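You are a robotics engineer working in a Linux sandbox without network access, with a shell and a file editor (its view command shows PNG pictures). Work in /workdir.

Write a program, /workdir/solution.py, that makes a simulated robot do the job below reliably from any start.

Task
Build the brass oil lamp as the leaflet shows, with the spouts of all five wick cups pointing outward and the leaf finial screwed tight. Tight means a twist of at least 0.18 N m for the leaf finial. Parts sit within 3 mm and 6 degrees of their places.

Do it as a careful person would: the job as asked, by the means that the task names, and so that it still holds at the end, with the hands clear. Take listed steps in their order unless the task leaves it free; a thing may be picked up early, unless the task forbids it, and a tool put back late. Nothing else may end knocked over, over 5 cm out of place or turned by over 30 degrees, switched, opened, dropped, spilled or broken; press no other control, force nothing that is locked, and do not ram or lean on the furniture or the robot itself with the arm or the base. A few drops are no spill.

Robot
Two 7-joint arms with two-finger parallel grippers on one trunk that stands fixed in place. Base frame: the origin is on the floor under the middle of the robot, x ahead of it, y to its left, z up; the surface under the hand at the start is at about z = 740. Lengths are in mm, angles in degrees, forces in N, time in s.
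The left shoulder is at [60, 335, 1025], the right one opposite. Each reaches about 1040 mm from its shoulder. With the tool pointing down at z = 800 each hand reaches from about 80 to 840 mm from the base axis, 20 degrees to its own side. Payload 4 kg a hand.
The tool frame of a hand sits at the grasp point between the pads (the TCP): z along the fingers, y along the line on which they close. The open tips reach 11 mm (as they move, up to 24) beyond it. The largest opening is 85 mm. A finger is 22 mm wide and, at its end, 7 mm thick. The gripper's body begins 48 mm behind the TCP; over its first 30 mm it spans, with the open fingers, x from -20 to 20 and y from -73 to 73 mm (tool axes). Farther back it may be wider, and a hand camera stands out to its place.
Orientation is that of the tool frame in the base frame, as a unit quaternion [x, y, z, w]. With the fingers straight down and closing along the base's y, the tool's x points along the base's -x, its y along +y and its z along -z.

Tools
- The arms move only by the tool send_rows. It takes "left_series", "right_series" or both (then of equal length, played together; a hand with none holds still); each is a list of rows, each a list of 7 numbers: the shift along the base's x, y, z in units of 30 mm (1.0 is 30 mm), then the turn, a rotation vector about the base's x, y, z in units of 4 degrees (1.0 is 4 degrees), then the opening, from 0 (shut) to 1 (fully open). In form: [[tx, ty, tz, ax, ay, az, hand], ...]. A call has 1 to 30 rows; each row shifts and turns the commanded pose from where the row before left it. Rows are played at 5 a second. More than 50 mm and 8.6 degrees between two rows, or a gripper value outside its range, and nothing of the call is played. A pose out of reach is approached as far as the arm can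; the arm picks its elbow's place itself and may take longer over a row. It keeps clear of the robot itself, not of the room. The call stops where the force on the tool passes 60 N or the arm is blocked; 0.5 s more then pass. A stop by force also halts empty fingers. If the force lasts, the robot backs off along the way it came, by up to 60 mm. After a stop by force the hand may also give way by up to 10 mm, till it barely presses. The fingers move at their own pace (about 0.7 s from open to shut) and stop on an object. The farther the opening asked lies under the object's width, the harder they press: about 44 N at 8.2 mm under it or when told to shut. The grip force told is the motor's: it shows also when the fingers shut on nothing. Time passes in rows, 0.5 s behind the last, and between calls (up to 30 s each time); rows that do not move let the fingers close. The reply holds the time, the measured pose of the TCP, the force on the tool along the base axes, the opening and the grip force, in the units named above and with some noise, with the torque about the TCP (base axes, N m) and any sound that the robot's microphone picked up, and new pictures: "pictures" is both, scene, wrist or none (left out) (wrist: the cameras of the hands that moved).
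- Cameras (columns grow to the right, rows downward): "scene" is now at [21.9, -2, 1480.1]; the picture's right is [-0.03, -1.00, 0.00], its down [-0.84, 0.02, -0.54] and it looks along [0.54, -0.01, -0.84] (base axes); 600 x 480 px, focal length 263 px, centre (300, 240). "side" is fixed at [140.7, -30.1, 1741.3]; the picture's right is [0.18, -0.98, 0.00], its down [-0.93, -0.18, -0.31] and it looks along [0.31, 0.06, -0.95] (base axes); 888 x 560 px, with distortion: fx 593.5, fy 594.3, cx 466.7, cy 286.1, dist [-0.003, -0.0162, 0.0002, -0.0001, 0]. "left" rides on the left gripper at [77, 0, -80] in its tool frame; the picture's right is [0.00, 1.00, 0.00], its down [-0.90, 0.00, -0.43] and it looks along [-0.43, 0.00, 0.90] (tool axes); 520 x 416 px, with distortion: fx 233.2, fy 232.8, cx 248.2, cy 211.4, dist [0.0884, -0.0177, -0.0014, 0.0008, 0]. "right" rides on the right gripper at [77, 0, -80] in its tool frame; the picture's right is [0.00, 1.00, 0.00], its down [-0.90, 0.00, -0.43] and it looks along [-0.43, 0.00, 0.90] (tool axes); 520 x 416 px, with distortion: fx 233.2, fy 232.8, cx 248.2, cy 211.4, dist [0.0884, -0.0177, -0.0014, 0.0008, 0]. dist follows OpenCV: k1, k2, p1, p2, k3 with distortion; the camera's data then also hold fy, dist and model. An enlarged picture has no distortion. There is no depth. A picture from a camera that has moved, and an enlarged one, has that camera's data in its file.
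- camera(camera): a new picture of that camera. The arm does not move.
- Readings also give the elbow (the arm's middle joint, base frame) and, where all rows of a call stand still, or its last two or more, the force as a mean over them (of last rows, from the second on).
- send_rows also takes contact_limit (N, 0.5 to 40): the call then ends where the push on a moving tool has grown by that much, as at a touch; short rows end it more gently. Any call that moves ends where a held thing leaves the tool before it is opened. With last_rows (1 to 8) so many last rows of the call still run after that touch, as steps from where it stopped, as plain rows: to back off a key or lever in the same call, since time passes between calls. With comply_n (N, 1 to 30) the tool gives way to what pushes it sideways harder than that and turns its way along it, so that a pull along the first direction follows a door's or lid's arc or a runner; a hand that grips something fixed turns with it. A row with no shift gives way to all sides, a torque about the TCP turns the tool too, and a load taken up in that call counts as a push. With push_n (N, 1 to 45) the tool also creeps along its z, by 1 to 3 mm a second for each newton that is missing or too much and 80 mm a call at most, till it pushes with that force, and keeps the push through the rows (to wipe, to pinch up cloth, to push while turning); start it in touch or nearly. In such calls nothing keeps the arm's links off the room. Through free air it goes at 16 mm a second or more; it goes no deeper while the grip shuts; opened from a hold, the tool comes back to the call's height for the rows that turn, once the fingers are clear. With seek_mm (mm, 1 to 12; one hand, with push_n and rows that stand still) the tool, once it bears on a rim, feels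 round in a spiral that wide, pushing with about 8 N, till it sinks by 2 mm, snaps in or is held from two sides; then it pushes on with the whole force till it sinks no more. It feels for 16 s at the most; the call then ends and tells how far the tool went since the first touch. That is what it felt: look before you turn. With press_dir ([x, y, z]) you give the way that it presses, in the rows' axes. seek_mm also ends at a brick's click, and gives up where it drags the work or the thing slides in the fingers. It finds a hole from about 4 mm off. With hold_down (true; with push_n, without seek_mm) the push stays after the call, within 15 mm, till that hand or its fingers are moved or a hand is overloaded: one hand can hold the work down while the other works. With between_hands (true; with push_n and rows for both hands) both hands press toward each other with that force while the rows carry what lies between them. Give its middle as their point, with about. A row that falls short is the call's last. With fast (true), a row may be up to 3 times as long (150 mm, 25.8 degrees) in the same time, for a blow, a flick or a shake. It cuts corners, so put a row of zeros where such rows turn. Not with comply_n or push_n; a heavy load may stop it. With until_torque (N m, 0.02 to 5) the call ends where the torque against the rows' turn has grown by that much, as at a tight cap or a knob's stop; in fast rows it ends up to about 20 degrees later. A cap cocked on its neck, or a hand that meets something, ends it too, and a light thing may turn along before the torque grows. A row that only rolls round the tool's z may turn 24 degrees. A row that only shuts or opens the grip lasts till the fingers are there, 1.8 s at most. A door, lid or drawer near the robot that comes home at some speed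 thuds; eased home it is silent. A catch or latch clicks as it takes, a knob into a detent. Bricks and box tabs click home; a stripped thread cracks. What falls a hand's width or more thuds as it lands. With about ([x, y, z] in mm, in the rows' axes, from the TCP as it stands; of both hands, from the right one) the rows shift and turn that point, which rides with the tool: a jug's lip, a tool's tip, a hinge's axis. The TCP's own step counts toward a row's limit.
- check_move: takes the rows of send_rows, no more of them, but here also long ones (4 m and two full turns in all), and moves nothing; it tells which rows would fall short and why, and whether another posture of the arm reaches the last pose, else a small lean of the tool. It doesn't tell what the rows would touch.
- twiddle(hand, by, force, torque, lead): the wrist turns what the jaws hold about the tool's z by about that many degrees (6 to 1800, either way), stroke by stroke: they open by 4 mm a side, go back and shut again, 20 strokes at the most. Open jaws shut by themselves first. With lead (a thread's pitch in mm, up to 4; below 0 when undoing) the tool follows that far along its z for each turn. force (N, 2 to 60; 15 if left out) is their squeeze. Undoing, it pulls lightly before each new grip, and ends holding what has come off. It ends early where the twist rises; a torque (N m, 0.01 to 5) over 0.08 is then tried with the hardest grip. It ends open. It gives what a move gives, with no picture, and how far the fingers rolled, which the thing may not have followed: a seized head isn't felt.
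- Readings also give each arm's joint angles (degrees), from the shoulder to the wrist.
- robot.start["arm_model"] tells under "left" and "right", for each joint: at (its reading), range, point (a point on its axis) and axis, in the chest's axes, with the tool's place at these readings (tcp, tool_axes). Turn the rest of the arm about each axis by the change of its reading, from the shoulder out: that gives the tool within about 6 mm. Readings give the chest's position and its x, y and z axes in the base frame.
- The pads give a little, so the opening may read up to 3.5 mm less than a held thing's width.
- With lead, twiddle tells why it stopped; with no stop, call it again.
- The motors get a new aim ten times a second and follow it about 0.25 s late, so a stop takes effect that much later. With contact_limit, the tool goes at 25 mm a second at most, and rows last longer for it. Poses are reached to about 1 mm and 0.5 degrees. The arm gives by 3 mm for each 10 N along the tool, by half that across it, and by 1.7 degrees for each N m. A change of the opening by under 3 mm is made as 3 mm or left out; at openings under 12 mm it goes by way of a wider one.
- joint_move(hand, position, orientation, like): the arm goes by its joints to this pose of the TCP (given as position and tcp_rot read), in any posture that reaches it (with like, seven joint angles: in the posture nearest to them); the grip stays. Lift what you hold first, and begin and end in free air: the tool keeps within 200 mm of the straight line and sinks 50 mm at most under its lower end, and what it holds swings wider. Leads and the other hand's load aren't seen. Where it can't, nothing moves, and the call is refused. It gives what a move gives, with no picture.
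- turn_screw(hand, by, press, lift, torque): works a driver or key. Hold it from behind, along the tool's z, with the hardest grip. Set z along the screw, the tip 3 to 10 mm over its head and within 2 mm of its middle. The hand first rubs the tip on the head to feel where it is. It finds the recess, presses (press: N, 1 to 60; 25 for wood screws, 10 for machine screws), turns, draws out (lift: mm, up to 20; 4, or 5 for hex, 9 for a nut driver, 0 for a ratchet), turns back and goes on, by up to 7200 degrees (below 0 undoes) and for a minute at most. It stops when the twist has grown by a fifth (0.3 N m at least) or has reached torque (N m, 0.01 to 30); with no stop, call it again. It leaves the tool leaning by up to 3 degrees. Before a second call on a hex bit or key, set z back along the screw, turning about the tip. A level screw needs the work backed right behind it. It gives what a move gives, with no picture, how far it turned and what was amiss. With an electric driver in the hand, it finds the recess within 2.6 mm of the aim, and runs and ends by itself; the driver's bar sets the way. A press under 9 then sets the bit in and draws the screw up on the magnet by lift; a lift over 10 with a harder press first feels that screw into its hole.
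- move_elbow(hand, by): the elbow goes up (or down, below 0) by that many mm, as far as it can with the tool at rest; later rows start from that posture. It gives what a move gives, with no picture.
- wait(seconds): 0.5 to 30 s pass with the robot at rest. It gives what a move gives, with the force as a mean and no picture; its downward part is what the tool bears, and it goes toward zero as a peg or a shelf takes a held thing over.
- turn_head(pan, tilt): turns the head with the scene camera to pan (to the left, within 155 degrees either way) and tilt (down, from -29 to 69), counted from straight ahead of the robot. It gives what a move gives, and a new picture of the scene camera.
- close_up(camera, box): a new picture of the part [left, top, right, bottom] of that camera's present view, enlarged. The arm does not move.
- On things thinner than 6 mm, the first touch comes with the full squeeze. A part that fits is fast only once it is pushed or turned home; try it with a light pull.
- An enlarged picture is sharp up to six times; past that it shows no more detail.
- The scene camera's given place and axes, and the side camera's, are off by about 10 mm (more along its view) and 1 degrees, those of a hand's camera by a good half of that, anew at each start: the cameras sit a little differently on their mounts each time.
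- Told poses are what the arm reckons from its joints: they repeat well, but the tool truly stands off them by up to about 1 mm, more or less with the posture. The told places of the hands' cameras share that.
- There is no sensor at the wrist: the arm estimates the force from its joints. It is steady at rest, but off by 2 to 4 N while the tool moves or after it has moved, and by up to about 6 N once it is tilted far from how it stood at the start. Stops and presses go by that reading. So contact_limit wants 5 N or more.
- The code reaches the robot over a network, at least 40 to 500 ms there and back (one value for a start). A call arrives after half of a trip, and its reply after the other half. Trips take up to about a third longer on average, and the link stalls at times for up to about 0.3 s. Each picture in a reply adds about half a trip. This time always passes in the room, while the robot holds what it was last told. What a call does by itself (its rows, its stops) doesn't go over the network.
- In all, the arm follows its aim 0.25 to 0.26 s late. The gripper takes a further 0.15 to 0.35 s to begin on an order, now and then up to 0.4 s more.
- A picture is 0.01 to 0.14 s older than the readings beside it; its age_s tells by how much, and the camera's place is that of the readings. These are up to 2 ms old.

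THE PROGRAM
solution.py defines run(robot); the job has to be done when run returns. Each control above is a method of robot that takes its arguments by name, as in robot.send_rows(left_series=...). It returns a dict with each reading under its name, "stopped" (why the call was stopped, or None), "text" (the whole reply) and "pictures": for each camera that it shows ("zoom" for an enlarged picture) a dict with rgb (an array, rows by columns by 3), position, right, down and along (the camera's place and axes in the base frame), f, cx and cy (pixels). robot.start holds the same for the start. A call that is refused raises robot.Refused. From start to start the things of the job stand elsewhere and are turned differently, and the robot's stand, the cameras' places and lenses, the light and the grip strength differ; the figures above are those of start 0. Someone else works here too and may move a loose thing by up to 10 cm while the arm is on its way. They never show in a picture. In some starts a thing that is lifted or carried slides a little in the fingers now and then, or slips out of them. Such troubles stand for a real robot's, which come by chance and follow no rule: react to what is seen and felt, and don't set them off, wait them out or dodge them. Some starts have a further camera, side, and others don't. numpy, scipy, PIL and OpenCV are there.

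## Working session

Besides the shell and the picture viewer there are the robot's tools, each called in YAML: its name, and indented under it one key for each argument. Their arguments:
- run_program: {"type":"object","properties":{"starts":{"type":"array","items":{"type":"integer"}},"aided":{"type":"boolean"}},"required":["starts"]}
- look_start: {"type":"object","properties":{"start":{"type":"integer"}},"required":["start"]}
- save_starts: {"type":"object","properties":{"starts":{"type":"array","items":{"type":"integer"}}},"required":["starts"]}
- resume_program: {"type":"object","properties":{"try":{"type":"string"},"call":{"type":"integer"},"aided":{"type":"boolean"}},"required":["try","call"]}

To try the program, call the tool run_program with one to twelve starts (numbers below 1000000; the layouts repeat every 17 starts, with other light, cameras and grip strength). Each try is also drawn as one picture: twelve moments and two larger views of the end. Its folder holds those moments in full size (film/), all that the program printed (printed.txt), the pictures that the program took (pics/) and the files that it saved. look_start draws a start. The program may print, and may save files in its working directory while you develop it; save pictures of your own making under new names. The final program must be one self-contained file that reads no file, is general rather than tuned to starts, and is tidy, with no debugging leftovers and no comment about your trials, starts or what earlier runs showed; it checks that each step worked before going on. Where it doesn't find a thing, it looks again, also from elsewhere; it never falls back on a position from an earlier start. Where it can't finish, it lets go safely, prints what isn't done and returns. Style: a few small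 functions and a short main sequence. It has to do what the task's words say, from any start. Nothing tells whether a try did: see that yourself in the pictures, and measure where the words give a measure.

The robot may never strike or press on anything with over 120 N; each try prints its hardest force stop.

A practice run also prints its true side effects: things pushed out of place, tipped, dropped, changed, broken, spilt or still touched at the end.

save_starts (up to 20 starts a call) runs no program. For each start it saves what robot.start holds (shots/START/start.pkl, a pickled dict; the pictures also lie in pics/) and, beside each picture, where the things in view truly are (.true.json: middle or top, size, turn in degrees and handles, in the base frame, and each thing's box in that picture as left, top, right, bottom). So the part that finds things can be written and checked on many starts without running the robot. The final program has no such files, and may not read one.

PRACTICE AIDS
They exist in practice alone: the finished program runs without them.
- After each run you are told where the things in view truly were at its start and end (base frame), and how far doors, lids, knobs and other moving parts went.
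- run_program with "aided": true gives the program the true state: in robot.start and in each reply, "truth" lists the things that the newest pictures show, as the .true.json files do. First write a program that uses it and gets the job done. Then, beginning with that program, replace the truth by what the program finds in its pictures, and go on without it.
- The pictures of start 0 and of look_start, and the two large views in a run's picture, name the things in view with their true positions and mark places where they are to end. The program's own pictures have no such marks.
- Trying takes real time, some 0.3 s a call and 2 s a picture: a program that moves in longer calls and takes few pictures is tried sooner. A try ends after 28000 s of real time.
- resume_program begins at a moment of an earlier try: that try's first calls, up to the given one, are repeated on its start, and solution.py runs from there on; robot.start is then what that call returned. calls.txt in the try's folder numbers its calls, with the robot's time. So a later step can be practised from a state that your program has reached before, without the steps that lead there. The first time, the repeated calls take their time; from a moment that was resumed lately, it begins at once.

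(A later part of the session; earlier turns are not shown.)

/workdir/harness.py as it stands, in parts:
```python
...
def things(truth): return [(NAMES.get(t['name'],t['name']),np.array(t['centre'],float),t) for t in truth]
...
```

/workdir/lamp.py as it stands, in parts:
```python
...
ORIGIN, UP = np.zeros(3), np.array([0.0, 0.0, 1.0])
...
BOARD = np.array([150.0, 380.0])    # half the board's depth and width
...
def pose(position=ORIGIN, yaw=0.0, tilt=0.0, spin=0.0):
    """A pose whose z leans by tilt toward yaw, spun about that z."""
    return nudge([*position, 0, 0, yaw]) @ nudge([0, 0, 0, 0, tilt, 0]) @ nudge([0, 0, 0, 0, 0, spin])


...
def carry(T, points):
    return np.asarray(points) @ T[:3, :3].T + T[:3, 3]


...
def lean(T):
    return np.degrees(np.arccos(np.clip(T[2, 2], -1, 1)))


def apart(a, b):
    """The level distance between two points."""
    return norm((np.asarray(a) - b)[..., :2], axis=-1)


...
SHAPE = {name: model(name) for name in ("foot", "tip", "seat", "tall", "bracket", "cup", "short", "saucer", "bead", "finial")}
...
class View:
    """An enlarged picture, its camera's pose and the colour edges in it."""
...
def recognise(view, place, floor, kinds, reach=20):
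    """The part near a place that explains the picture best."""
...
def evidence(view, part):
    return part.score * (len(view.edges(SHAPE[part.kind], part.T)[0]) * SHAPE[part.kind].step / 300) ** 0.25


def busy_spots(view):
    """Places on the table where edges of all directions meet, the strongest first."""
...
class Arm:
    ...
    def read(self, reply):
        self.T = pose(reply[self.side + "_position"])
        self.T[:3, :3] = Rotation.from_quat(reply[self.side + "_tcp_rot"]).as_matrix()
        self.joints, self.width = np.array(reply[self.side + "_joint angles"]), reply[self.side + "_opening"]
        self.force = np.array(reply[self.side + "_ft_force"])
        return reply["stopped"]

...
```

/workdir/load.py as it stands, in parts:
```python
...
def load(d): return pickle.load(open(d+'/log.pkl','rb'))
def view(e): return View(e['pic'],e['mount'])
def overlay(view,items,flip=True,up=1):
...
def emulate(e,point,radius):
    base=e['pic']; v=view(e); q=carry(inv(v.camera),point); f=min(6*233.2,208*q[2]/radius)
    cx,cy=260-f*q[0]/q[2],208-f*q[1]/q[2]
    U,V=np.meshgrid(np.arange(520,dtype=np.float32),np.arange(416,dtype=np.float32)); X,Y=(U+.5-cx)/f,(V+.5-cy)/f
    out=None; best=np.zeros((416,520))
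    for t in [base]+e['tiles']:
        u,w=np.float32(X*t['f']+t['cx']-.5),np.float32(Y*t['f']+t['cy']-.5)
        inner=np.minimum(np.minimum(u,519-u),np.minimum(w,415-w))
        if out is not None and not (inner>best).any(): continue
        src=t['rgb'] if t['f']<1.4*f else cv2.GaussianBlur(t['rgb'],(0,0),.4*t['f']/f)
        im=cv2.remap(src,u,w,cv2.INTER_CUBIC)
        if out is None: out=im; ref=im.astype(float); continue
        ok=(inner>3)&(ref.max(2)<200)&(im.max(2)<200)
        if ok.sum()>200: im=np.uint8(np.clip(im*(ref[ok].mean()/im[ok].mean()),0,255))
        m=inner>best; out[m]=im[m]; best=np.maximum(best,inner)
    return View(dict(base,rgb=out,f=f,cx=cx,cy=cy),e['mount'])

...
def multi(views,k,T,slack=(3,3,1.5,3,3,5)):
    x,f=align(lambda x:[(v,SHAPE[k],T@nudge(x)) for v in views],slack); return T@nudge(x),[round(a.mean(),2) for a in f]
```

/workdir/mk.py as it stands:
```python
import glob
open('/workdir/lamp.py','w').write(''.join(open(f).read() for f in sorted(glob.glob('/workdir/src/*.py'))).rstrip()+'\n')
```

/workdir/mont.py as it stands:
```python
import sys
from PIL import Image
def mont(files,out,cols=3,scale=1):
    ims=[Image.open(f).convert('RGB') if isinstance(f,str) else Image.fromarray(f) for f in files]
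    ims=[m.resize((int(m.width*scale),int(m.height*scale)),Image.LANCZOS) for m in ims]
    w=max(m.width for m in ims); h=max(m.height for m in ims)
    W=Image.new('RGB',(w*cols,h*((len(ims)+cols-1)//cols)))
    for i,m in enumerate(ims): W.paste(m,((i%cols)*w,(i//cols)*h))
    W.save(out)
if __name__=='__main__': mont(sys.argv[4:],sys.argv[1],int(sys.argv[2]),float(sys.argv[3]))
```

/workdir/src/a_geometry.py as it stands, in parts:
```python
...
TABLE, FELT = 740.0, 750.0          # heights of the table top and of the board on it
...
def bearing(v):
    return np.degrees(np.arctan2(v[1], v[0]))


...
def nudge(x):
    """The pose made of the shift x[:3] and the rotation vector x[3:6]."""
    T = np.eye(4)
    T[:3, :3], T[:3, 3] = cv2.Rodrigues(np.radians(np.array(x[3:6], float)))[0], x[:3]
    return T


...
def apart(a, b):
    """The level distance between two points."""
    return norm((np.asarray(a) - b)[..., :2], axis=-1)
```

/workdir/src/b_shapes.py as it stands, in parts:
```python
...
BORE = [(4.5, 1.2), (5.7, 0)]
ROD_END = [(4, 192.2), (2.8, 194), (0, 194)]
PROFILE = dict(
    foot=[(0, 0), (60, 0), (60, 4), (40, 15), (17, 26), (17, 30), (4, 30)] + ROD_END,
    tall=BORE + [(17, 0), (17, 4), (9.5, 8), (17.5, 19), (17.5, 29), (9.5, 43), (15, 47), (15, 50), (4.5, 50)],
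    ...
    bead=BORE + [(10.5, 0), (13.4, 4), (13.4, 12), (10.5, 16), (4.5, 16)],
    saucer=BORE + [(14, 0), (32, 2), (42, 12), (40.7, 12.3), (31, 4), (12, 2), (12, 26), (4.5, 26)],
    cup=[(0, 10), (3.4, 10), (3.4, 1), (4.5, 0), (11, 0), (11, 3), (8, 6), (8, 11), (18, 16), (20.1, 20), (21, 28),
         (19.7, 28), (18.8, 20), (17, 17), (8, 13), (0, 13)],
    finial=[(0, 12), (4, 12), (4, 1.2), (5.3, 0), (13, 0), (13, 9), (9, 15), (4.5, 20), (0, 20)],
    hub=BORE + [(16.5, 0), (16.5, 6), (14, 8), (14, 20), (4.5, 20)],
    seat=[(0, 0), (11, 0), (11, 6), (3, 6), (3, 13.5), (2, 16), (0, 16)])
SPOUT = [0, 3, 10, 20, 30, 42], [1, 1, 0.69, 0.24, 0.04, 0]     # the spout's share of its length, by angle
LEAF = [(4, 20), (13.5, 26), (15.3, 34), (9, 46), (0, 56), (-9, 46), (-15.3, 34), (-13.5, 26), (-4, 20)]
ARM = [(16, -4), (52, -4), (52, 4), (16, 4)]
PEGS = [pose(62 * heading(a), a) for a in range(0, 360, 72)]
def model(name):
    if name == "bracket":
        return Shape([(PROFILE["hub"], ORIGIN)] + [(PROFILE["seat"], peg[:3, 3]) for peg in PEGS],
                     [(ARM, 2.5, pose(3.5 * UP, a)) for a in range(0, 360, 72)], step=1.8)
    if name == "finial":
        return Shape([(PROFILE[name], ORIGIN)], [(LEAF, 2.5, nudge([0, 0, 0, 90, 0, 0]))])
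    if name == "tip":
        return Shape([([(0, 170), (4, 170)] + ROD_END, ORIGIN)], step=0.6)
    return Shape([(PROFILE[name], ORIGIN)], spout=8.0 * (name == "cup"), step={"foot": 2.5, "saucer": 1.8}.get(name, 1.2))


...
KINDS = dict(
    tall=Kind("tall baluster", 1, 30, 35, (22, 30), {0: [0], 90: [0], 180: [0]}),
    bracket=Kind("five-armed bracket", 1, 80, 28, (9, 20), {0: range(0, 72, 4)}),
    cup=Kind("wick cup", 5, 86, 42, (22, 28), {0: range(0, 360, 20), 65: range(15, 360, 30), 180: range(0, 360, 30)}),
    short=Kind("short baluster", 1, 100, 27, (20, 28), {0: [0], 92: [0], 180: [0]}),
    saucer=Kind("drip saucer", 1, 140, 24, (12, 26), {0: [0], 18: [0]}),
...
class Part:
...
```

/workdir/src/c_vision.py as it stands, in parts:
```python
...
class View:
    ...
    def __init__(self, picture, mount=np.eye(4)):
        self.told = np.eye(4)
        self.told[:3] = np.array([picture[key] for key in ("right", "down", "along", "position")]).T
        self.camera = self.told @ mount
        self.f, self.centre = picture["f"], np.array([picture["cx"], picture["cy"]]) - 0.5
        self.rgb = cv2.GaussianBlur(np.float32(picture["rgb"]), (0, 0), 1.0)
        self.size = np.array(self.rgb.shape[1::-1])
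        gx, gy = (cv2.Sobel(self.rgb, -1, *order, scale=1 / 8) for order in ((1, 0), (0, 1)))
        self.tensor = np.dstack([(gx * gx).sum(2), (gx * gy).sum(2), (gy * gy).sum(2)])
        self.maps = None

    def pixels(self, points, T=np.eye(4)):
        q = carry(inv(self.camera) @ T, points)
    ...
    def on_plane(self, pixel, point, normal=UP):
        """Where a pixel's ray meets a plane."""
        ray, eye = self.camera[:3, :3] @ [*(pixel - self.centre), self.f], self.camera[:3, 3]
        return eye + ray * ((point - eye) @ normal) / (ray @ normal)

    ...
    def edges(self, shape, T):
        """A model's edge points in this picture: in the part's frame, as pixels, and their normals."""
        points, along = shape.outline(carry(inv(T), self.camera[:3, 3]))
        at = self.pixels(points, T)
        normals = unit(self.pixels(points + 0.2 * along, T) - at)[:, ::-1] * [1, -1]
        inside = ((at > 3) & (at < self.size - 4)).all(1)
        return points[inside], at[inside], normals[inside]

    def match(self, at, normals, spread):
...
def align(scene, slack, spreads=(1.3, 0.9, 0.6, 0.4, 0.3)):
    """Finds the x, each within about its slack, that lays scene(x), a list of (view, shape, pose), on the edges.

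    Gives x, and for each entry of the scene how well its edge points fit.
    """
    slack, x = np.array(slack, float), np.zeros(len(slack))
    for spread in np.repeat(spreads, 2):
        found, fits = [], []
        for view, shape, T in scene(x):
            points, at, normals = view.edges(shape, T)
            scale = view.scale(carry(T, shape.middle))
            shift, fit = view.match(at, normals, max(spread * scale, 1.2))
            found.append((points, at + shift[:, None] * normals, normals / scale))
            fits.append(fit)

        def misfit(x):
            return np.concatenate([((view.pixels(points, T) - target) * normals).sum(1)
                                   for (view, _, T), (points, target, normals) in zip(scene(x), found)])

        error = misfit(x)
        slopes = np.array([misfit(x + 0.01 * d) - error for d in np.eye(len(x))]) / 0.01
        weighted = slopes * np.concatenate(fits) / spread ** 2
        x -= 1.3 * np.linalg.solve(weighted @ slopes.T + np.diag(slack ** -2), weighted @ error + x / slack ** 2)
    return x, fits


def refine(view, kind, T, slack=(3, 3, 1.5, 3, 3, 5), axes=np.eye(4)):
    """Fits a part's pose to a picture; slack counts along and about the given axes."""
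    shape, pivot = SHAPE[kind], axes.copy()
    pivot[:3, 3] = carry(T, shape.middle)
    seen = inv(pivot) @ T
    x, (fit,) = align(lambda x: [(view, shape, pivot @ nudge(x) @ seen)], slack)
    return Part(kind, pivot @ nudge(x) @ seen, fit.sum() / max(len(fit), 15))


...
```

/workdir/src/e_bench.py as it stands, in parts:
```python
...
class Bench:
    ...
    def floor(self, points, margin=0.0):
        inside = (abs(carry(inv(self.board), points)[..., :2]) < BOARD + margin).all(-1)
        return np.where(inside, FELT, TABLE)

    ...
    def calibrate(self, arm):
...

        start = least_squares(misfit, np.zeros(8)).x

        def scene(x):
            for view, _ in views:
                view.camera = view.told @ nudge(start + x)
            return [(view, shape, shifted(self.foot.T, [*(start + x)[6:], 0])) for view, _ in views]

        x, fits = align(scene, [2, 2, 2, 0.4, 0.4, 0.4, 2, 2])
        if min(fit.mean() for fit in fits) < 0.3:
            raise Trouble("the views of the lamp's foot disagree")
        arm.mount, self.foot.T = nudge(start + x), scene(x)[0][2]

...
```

View /workdir/pics/m.png

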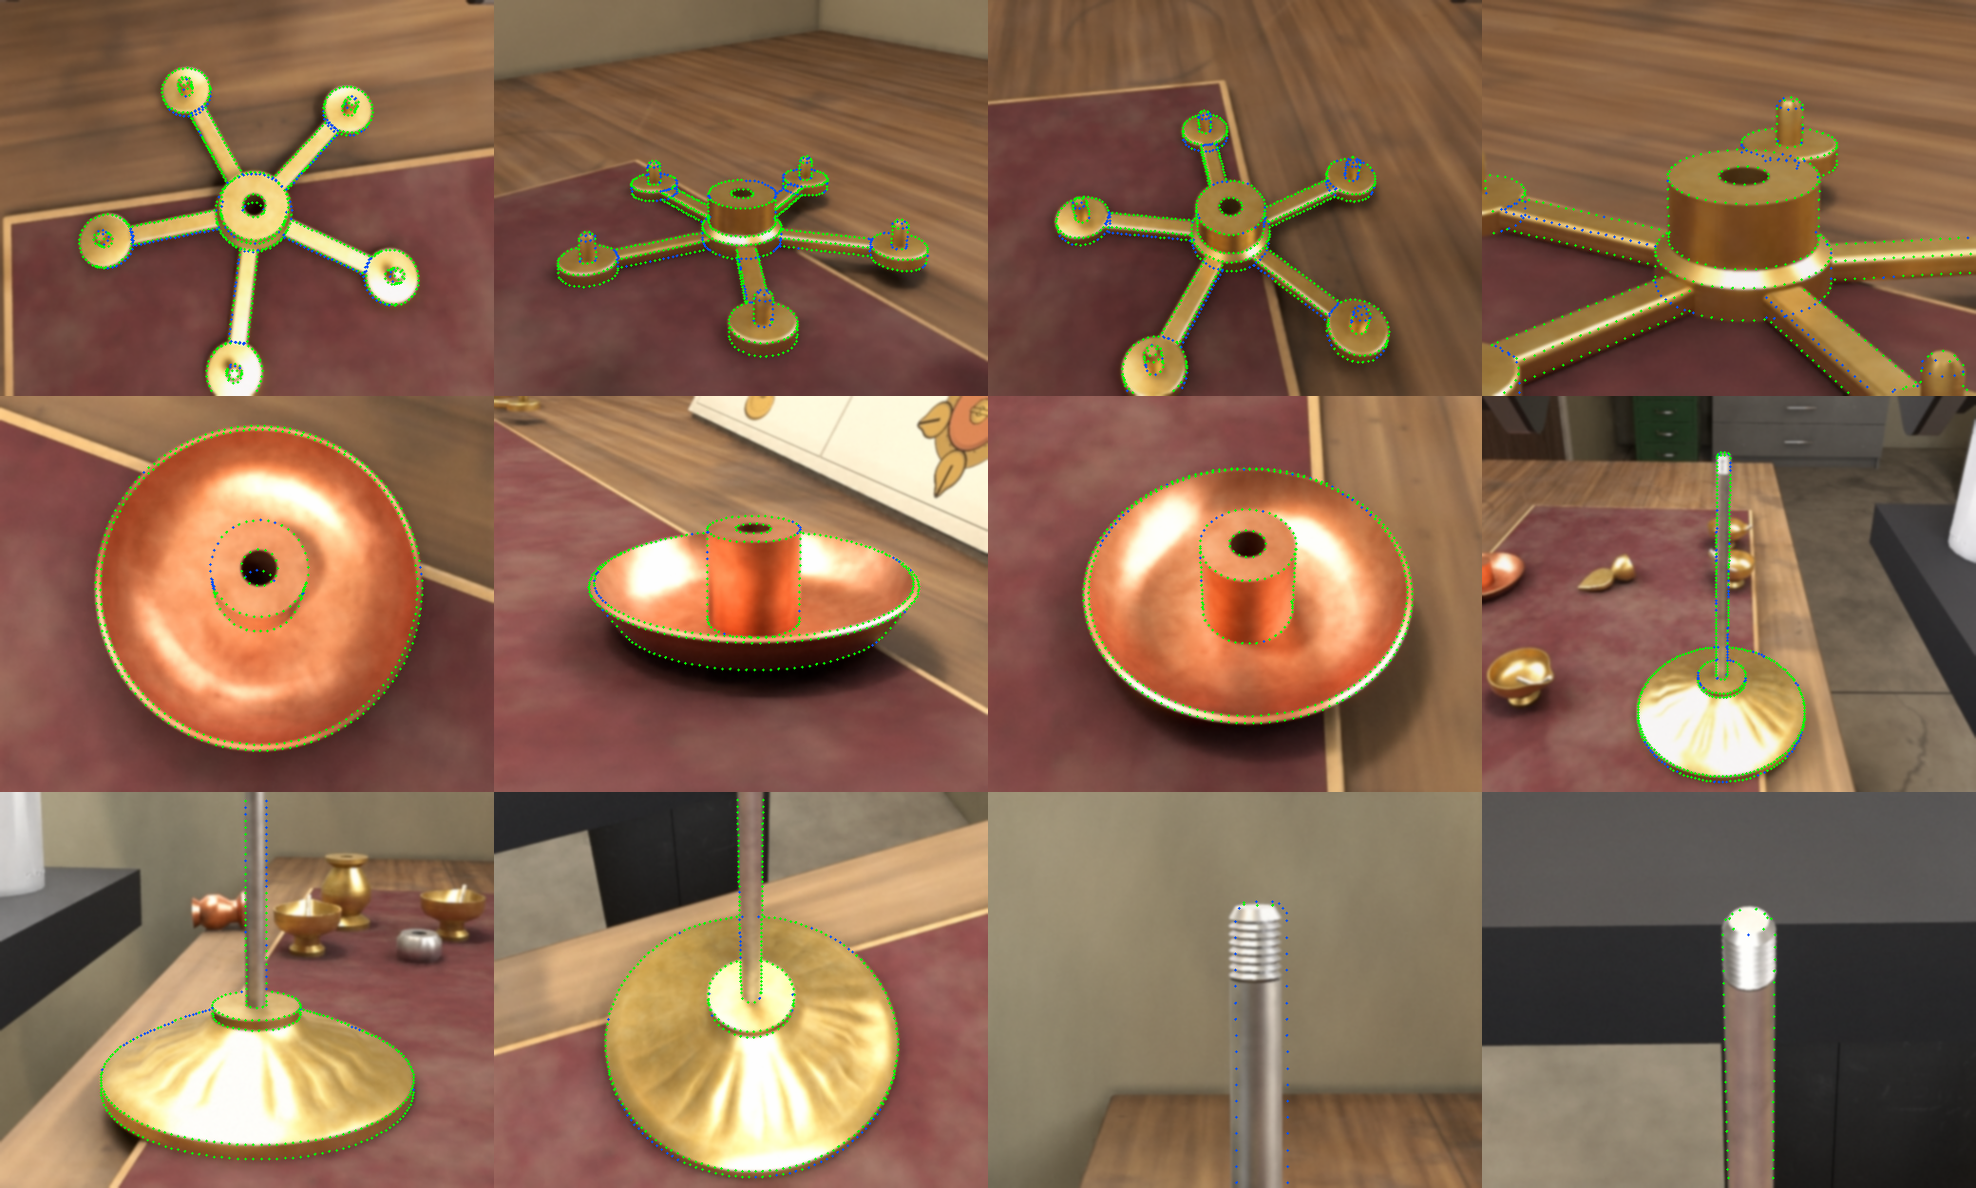

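```bash
cd /workdir; python3 - <<'E'
s=open('src/b_shapes.py').read()
s=s.replace("(60, 0), (60, 4), (40, 15), (17, 26)","(60, 0), (60, 5), (41, 15.3), (17, 26)").replace("ROD_END = [(4, 192.2)","ROD_END = [(4, 192.5)")
s=s.replace("[(14, 0), (32, 2), (42, 12), (40.7, 12.3), (31, 4), (12, 2), (12, 26)","[(28, 0), (35.6, 3.8), (42, 12.9), (40.7, 13.6), (34.6, 5), (27.5, 1.4), (12, 1.4), (12, 26)")
s=s.replace("(9, 15), (4.5, 20), (0, 20)]","(9, 15), (4.8, 19), (0, 19)]").replace("[(16.5, 0), (16.5, 6), (14, 8), (14, 20)","[(16, 0), (16, 6), (13.5, 8.2), (13.5, 20)")
s=s.replace("[(0, 0), (11, 0), (11, 6), (3, 6), (3, 13.5), (2, 16), (0, 16)]","[(0, 0), (10.8, 0), (10.8, 4.7), (2.9, 4.7), (2.9, 13.7), (1.6, 15), (0, 15)]")
s=s.replace("LEAF = [(4, 20), (13.5, 26), (15.3, 34), (9, 46), (0, 56), (-9, 46), (-15.3, 34), (-13.5, 26), (-4, 20)]","LEAF = [(4.6, 19), (13.4, 25.6), (15, 34), (9, 45.5), (0, 56), (-9, 45.5), (-15, 34), (-13.4, 25.6), (-4.6, 19)]")
s=s.replace("ARM = [(16, -4), (52, -4), (52, 4), (16, 4)]","ARM = [(16, -3.7), (52, -3.7), (52, 3.7), (16, 3.7)]").replace("(ARM, 2.5, pose(3.5 * UP, a))","(ARM, 1.9, pose(2.5 * UP, a))").replace("(LEAF, 2.5,","(LEAF, 2.1,")
s=s.replace('"wick cup", 5, 86','"wick cup", 5, 85').replace('1, 80, 28, (9, 20)','1, 80, 27, (9, 20)')
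open('src/b_shapes.py','w').write(s)
E
python3 mk.py; cat > mkset.py <<'E'
from load import *
rng=np.random.default_rng(0); S=[]
for d in sorted(glob.glob('runs/01[12]_start*')):
    L=load(d); strips=[e for e in L['log'] if 'tiles' in e]
    if len(strips)<4: continue
    for e in strips: e['cache']=None
    th=[t for t in harness.things(L['truth']) if t[0] not in('leaflet','board')]
    for e in strips:
        v=view(e); y0=carry(inv(L['board']),e['point'])[1]
        for k,c,t in th:
            x,y,_=carry(inv(L['board']),c)
            if abs(y-y0)<125 and k!='foot':
                p=c+[*rng.normal(0,4,2),0]; S.append((d[-2:],k,t,p,emulate(e,p,60 if k not in('bracket',) else 90),L['board']))
        n=0
        for s in busy_spots(v):
            x,y,_=carry(inv(L['board']),s)
            if abs(y-y0)<135 and abs(x)<260 and min(apart(s,c)-max(t['size'][:2])/2 for k,c,t in th)>20 and n<3: n+=1; S.append((d[-2:],None,None,s,emulate(e,s,60),L['board']))
for s in S: s[4].rgb8=np.uint8(s[4].rgb)
print(len(S),sum(s[1] is None for s in S))
pickle.dump([(a,k,t,p,dict(rgb=v.raw,f=v.f,cx=v.centre[0]+.5,cy=v.centre[1]+.5,right=v.camera[:3,0],down=v.camera[:3,1],along=v.camera[:3,2],position=v.camera[:3,3]),b) for a,k,t,p,v,b in S],open('set.pkl','wb'))
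E
sed -i "s/    return View(dict(base,rgb=out,f=f,cx=cx,cy=cy),e\['mount'\])/    v=View(dict(base,rgb=out,f=f,cx=cx,cy=cy),e['mount']); v.raw=out; return v/" load.py; sed -i 's/^for s in S: s\[4\].rgb8.*$//; s/S.append((d\[-2:\],k,t,p,emulate(e,p,60 if k not in(.bracket.,) else 90)/S.append((d[-2:],k,t,p,slim(emulate(e,p,60 if k not in("bracket",) else 90))/; s/s,emulate(e,s,60),/s,slim(emulate(e,s,60)),/; s/^rng=/def slim(v): v.rgb=v.tensor=None; return v\nrng=/' mkset.py; time python3 mkset.py
cat > t2.py <<'E'
import os; os.environ['OMP_NUM_THREADS']=os.environ['OPENBLAS_NUM_THREADS']='1'
from load import *
import time,multiprocessing as mp
cv2.setNumThreads(1)
S=pickle.load(open('set.pkl','rb'))
def one(i):
    a,k,t,p,pic,board=S[i]; v=View(pic); t0=time.time()
    fl=750 if (abs(carry(inv(board),p)[:2])<BOARD).all() else 740
    part=recognise(v,p,fl,KINDS); return part,evidence(v,part),time.time()-t0
if __name__=='__main__':
    R=mp.Pool(2).map(one,range(len(S)),chunksize=4); pickle.dump(R,open('res.pkl','wb')); by={}
    for i,((a,k,t,p,pic,board),(part,ev,dt)) in enumerate(zip(S,R)):
        if k is None: by.setdefault('false',[]).append((round(ev,2),round(part.score,2),i,part.kind)); continue
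        ok=part.kind==k and abs(lean(part.T)-t['tilt'])<10 and apart(part.middle,t['centre'])<9
        if not ok: print('BAD',i,a,k,t['tilt'],'->',part.kind,round(lean(part.T)),round(part.score,2),round(ev,2))
        else: by.setdefault(k,[]).append((round(ev,2),round(part.score,2),i))
    for k,v in by.items(): print(k,len(v),[tuple(float(x) if not isinstance(x,str) else x for x in u) for u in sorted(v,reverse=k=='false')[:5]])
    print('time',np.mean([r[2] for r in R]))
E
time python3 t2.py
```

```text
354 180
BAD 24 18 cup 0 -> cup 0 0.86 0.88
bracket 16 [(0.99, 0.64, 0.0), (0.99, 0.64, 48.0), (1.01, 0.65, 262.0), (1.01, 0.66, 191.0), (1.02, 0.66, 102.0)]
short 15 [(0.66, 0.62, 49.0), (0.72, 0.73, 103.0), (0.74, 0.7, 319.0), (0.75, 0.75, 154.0), (0.75, 0.77, 272.0)]
false 180 [(0.74, 0.67, 171.0, 'cup'), (0.72, 0.65, 95.0, 'cup'), (0.65, 0.58, 176.0, 'cup'), (0.65, 0.58, 164.0, 'cup'), (0.63, 0.57, 307.0, 'cup')]
tall 17 [(0.64, 0.57, 73.0), (0.74, 0.7, 221.0), (0.76, 0.69, 153.0), (0.78, 0.74, 55.0), (0.79, 0.71, 125.0)]
bead 15 [(0.56, 0.6, 50.0), (0.62, 0.69, 246.0), (0.69, 0.79, 144.0), (0.7, 0.77, 193.0), (0.71, 0.79, 78.0)]
cup 78 [(0.59, 0.59, 274.0), (0.61, 0.58, 110.0), (0.63, 0.56, 252.0), (0.64, 0.63, 198.0), (0.66, 0.64, 37.0)]
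saucer 17 [(0.95, 0.75, 273.0), (0.96, 0.77, 36.0), (0.97, 0.79, 320.0), (1.0, 0.81, 227.0), (1.01, 0.82, 12.0)]
finial 15 [(0.62, 0.64, 69.0), (0.65, 0.64, 258.0), (0.67, 0.66, 116.0), (0.68, 0.66, 43.0), (0.69, 0.68, 187.0)]
time 1.4331420801453671
real	1m7.277s
user	1m4.895s
sys	0m2.390s

real	4m17.160s
user	8m27.114s
sys	0m0.623s
```

```bash
cd /workdir; cat > t.py <<'E'
from load import *
S=pickle.load(open('set.pkl','rb')); R=pickle.load(open('res.pkl','rb'))
f=sorted([i for i in range(len(S)) if S[i][1] is None],key=lambda i:-R[i][1])[:12]; t=sorted([i for i in range(len(S)) if S[i][1]],key=lambda i:R[i][1])[:11]+[24]
print([(i,round(R[i][1],2)) for i in f+t])
mont([overlay(View(S[i][4]),[(SHAPE[R[i][0].kind],R[i][0].T)],False)[40:-40,90:-90] for i in f+t],'pics/m.png',6,.85)
E
python3 t.py
```

```text
[(171, np.float64(0.74)), (95, np.float64(0.72)), (176, np.float64(0.65)), (164, np.float64(0.65)), (183, np.float64(0.63)), (94, np.float64(0.63)), (307, np.float64(0.63)), (46, np.float64(0.62)), (2, np.float64(0.62)), (123, np.float64(0.62)), (264, np.float64(0.62)), (158, np.float64(0.62)), (50, np.float64(0.56)), (274, np.float64(0.59)), (110, np.float64(0.61)), (246, np.float64(0.62)), (69, np.float64(0.62)), (252, np.float64(0.63)), (198, np.float64(0.64)), (73, np.float64(0.64)), (258, np.float64(0.65)), (37, np.float64(0.66)), (49, np.float64(0.66)), (24, np.float64(0.88))]
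```

View /workdir/pics/m.png

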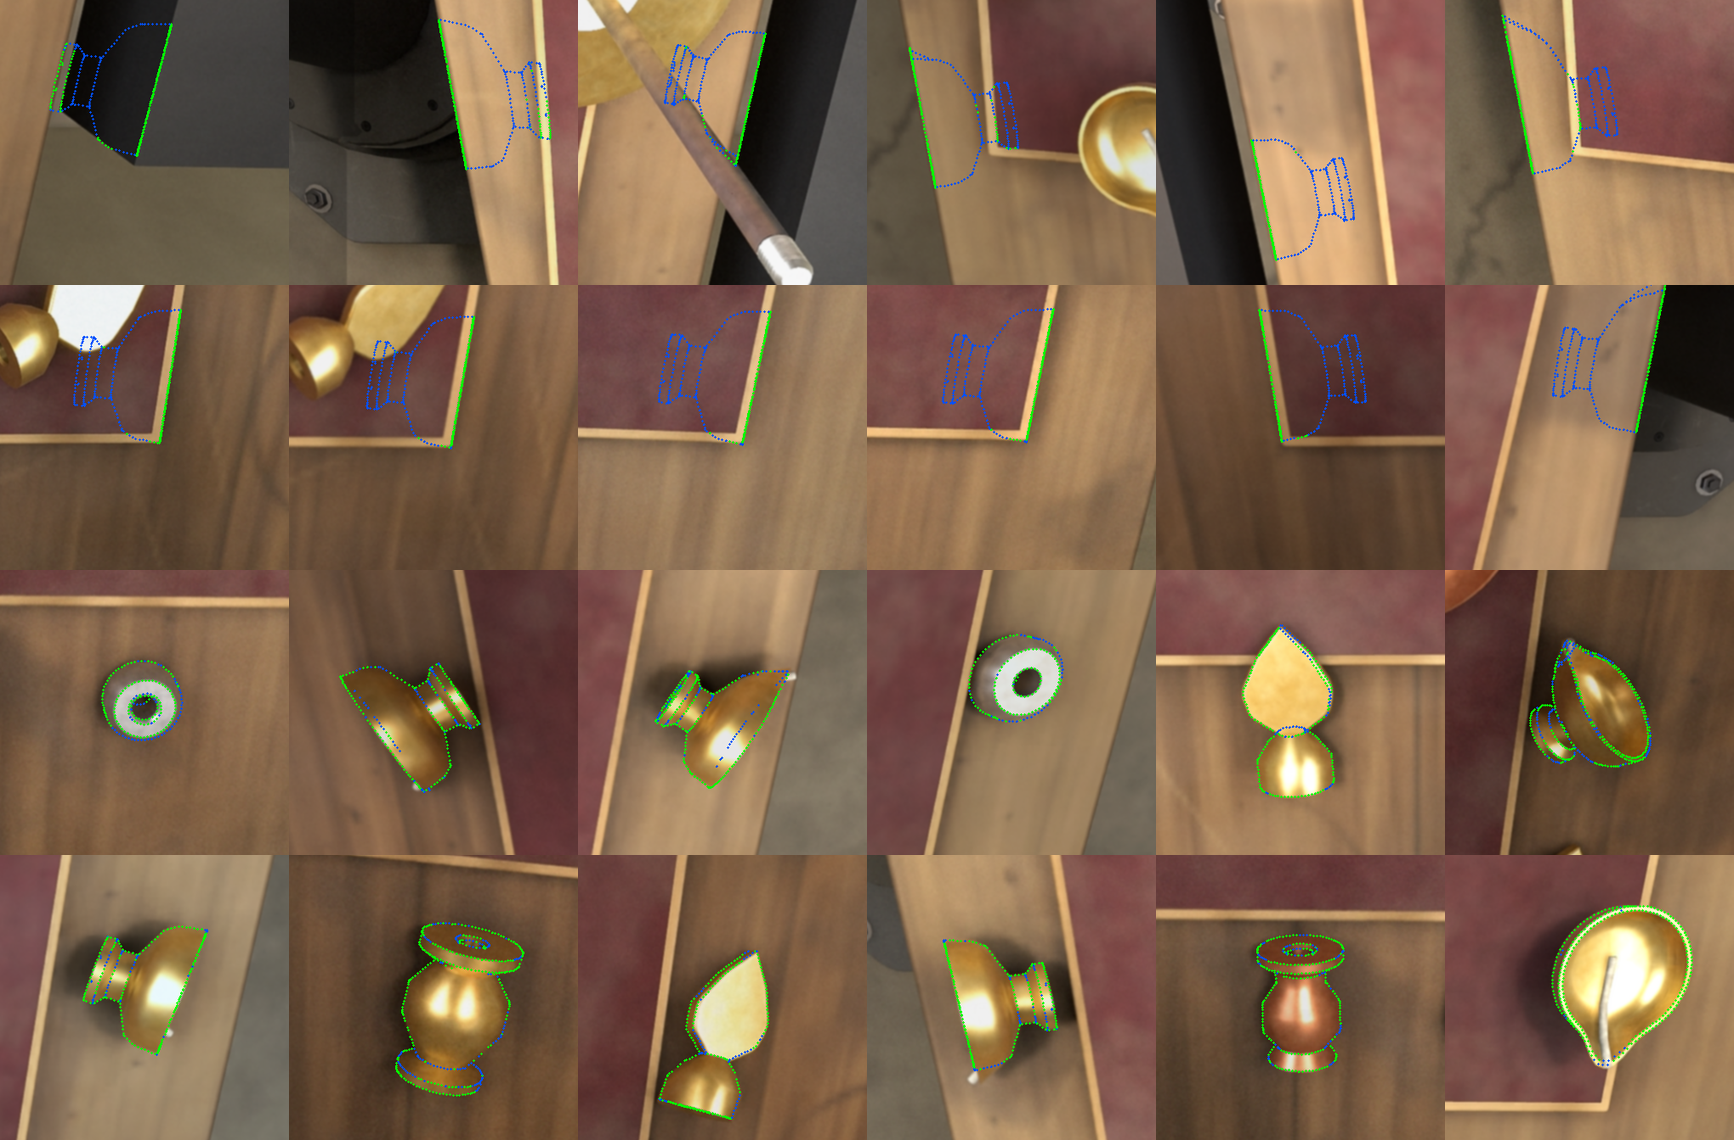

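```bash
cd /workdir; python3 - <<'E'
s=open('src/c_vision.py').read()
s=s.replace("""        inside = ((at > 3) & (at < self.size - 4)).all(1)
        return points[inside], at[inside], normals[inside]
""","""        cells = np.floor(at / (0.6 * shape.step * self.scale(carry(T, shape.middle))))
        keep = np.unique(cells @ [1, 1e4], return_index=True)[1]
        keep = keep[((at[keep] > 3) & (at[keep] < self.size - 4)).all(1)]
        if self.fingers is not None:
            tool, eye = inv(self.fingers[0]), self.camera[:3, 3]
            seen = carry(tool @ T, points[keep])
            keep = keep[~pierces(seen, carry(tool, eye) - seen, self.fingers[1])]
        return points[keep], at[keep], normals[keep]
""")
s=s.replace("        self.maps = None\n","        self.maps = None\n        self.fingers = None             # the tool's pose and its fingers' boxes, which hide what lies behind them\n",1)
s=s.replace("""    Gives x, and for each entry of the scene how well its edge points fit.
""","""    Gives x, and for each entry of the scene a score from 0 to 1 in which edges of all directions count alike.
""")
s=s.replace("""    return x, fits
""","""    sectors = [np.int32(bearing(normals.T) // 45) % 4 for _, _, normals in found]
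    return x, [np.mean(np.bincount(s, fit, 4) / np.maximum(np.bincount(s, minlength=4), 4)) for s, fit in zip(sectors, fits)]
""")
s=s.replace("""    x, (fit,) = align(lambda x: [(view, shape, pivot @ nudge(x) @ seen)], slack)
    return Part(kind, pivot @ nudge(x) @ seen, fit.sum() / max(len(fit), 15))""","""    x, (score,) = align(lambda x: [(view, shape, pivot @ nudge(x) @ seen)], slack)
    return Part(kind, pivot @ nudge(x) @ seen, score)""")
open('src/c_vision.py','w').write(s)
s=open('src/a_geometry.py').read()
s=s.replace('''    return norm((np.asarray(a) - b)[..., :2], axis=-1)
''','''    return norm((np.asarray(a) - b)[..., :2], axis=-1)


def pierces(points, ways, boxes):
    """Whether the ray from each point along its way meets one of the boxes, given as (lowest, highest corner)."""
    ends = (boxes[:, :, None] - points) / np.where(abs(ways) < 1e-9, 1e-9, ways)
    return (np.maximum(ends.min(1).max(-1), 0) <= ends.max(1).min(-1)).any(0)
''')
open('src/a_geometry.py','w').write(s)
s=open('src/e_bench.py').read()
s=s.replace("x, fits = align(scene","x, scores = align(scene").replace("min(fit.mean() for fit in fits) < 0.3","min(scores) < 0.3")
open('src/e_bench.py','w').write(s)
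s=open('load.py').read().replace("[round(a.mean(),2) for a in f]","np.round(f,2)")
open('load.py','w').write(s)
E
python3 mk.py; (time python3 t2.py) > t2.out 2>&1 &
cd /workdir; cat > t.py <<'E'
from load import *
def spots(view,c,sig):
    scale = view.scale(view.on_plane(view.size / 2, FELT * UP))
    power = view.tensor[..., :1] + view.tensor[..., 2:]
    xx, xy, yy = cv2.split(cv2.GaussianBlur(view.tensor / (power + c ** 2), (0, 0), sig * scale))
    busy = (xx + yy) / 2 - np.hypot((xx - yy) / 2, xy)
    peaks = np.argwhere((busy == cv2.dilate(busy, np.ones((int(18 * scale),) * 2))) & (busy > 0.002))
    return [(view.on_plane(p[::-1], (FELT + 12) * UP),busy[tuple(p)]) for p in peaks]
V=[]
for d in sorted(glob.glob('runs/01[012]_start*')):
    L=load(d); strips=[e for e in L['log'] if e['radius']==235]
    if len(strips)==4: V+=[(d[-2:],view(e),e['point'],L['board'],[t for t in harness.things(L['truth']) if t[0] not in('leaflet','board')]) for e in strips]
    del L,strips
for c,sig in((10,9),(20,9),(40,9),(20,12)):
    T=[];F=[]
    for n,v,P,B,th in V:
        y0=carry(inv(B),P)[1]; sp=spots(v,c,sig)
        for k,cc,t in th:
            if abs(carry(inv(B),cc)[1]-y0)<125 and k!='foot': T.append((max([b for s,b in sp if apart(s,cc)<22]+[0]),k,n))
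        for s,b in sp:
            x,y,_=carry(inv(B),s)
            if abs(y-y0)<135 and abs(x)<260 and min(apart(s,cc)-max(t['size'][:2])/2-40*(k=='foot') for k,cc,t in th)>12: F.append(b)
    T.sort(); F=np.array(F); print(c,sig,[(round(float(b),3),k,n) for b,k,n in T[:6]],[(F>b*.7).sum()/len(V)*4 for b,_,_ in T[:6]])
E
python3 t.py; wait; cat t2.out
```

```text
10 9 [(0.0, 'bracket', '31'), (0.164, 'tall', '18'), (0.192, 'tall', 't0'), (0.196, 'tall', '17'), (0.2, 'tall', '27'), (0.206, 'tall', '30')] [np.float64(175.64705882352942), np.float64(9.705882352941176), np.float64(7.235294117647059), np.float64(6.764705882352941), np.float64(6.352941176470588), np.float64(5.647058823529412)]
20 9 [(0.0, 'bracket', '31'), (0.102, 'tall', 't2'), (0.118, 'tall', '18'), (0.119, 'finial', '29'), (0.123, 'tall', 't0'), (0.124, 'cup', '30')] [np.float64(155.0), np.float64(7.588235294117647), np.float64(6.470588235294118), np.float64(6.294117647058823), np.float64(6.0), np.float64(5.9411764705882355)]
40 9 [(0.0, 'bracket', '31'), (0.034, 'tall', '42'), (0.058, 'cup', '30'), (0.06, 'tall', 't2'), (0.061, 'finial', '29'), (0.064, 'tall', '19')] [np.float64(54.705882352941174), np.float64(8.529411764705882), np.float64(6.470588235294118), np.float64(6.235294117647059), np.float64(6.117647058823529), np.float64(5.529411764705882)]
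20 12 [(0.0, 'bracket', '31'), (0.0, 'cup', '17'), (0.0, 'tall', '17'), (0.105, 'bead', '18'), (0.107, 'short', '30'), (0.109, 'cup', '30')] [np.float64(84.3529411764706), np.float64(84.3529411764706), np.float64(84.3529411764706), np.float64(4.588235294117647), np.float64(4.470588235294118), np.float64(4.294117647058823)]
BAD 24 18 cup 0 -> cup 0 0.86 0.87
BAD 91 21 cup 63 -> cup 65 0.63 0.6
bracket 16 [(0.95, 0.64, 191.0), (0.96, 0.64, 0.0), (0.96, 0.64, 48.0), (0.98, 0.65, 262.0), (0.99, 0.66, 102.0)]
short 15 [(0.63, 0.61, 49.0), (0.71, 0.69, 319.0), (0.71, 0.73, 103.0), (0.73, 0.7, 192.0), (0.74, 0.77, 272.0)]
false 180 [(0.48, 0.47, 134.0, 'cup'), (0.45, 0.44, 208.0, 'cup'), (0.43, 0.42, 135.0, 'cup'), (0.42, 0.4, 207.0, 'cup'), (0.41, 0.38, 133.0, 'cup')]
tall 17 [(0.62, 0.58, 73.0), (0.71, 0.69, 221.0), (0.76, 0.69, 153.0), (0.76, 0.75, 313.0), (0.77, 0.73, 55.0)]
bead 15 [(0.56, 0.6, 50.0), (0.61, 0.69, 246.0), (0.68, 0.78, 144.0), (0.69, 0.77, 193.0), (0.7, 0.78, 78.0)]
cup 77 [(0.54, 0.56, 321.0), (0.58, 0.52, 252.0), (0.58, 0.59, 204.0), (0.61, 0.64, 274.0), (0.66, 0.64, 180.0)]
saucer 17 [(0.92, 0.74, 273.0), (0.96, 0.79, 36.0), (0.97, 0.79, 320.0), (1.0, 0.8, 155.0), (1.0, 0.82, 227.0)]
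finial 15 [(0.6, 0.62, 258.0), (0.6, 0.63, 92.0), (0.62, 0.65, 69.0), (0.66, 0.7, 281.0), (0.69, 0.69, 43.0)]
time 1.4567635604890727

real	4m22.819s
user	8m29.787s
sys	0m0.877s
```

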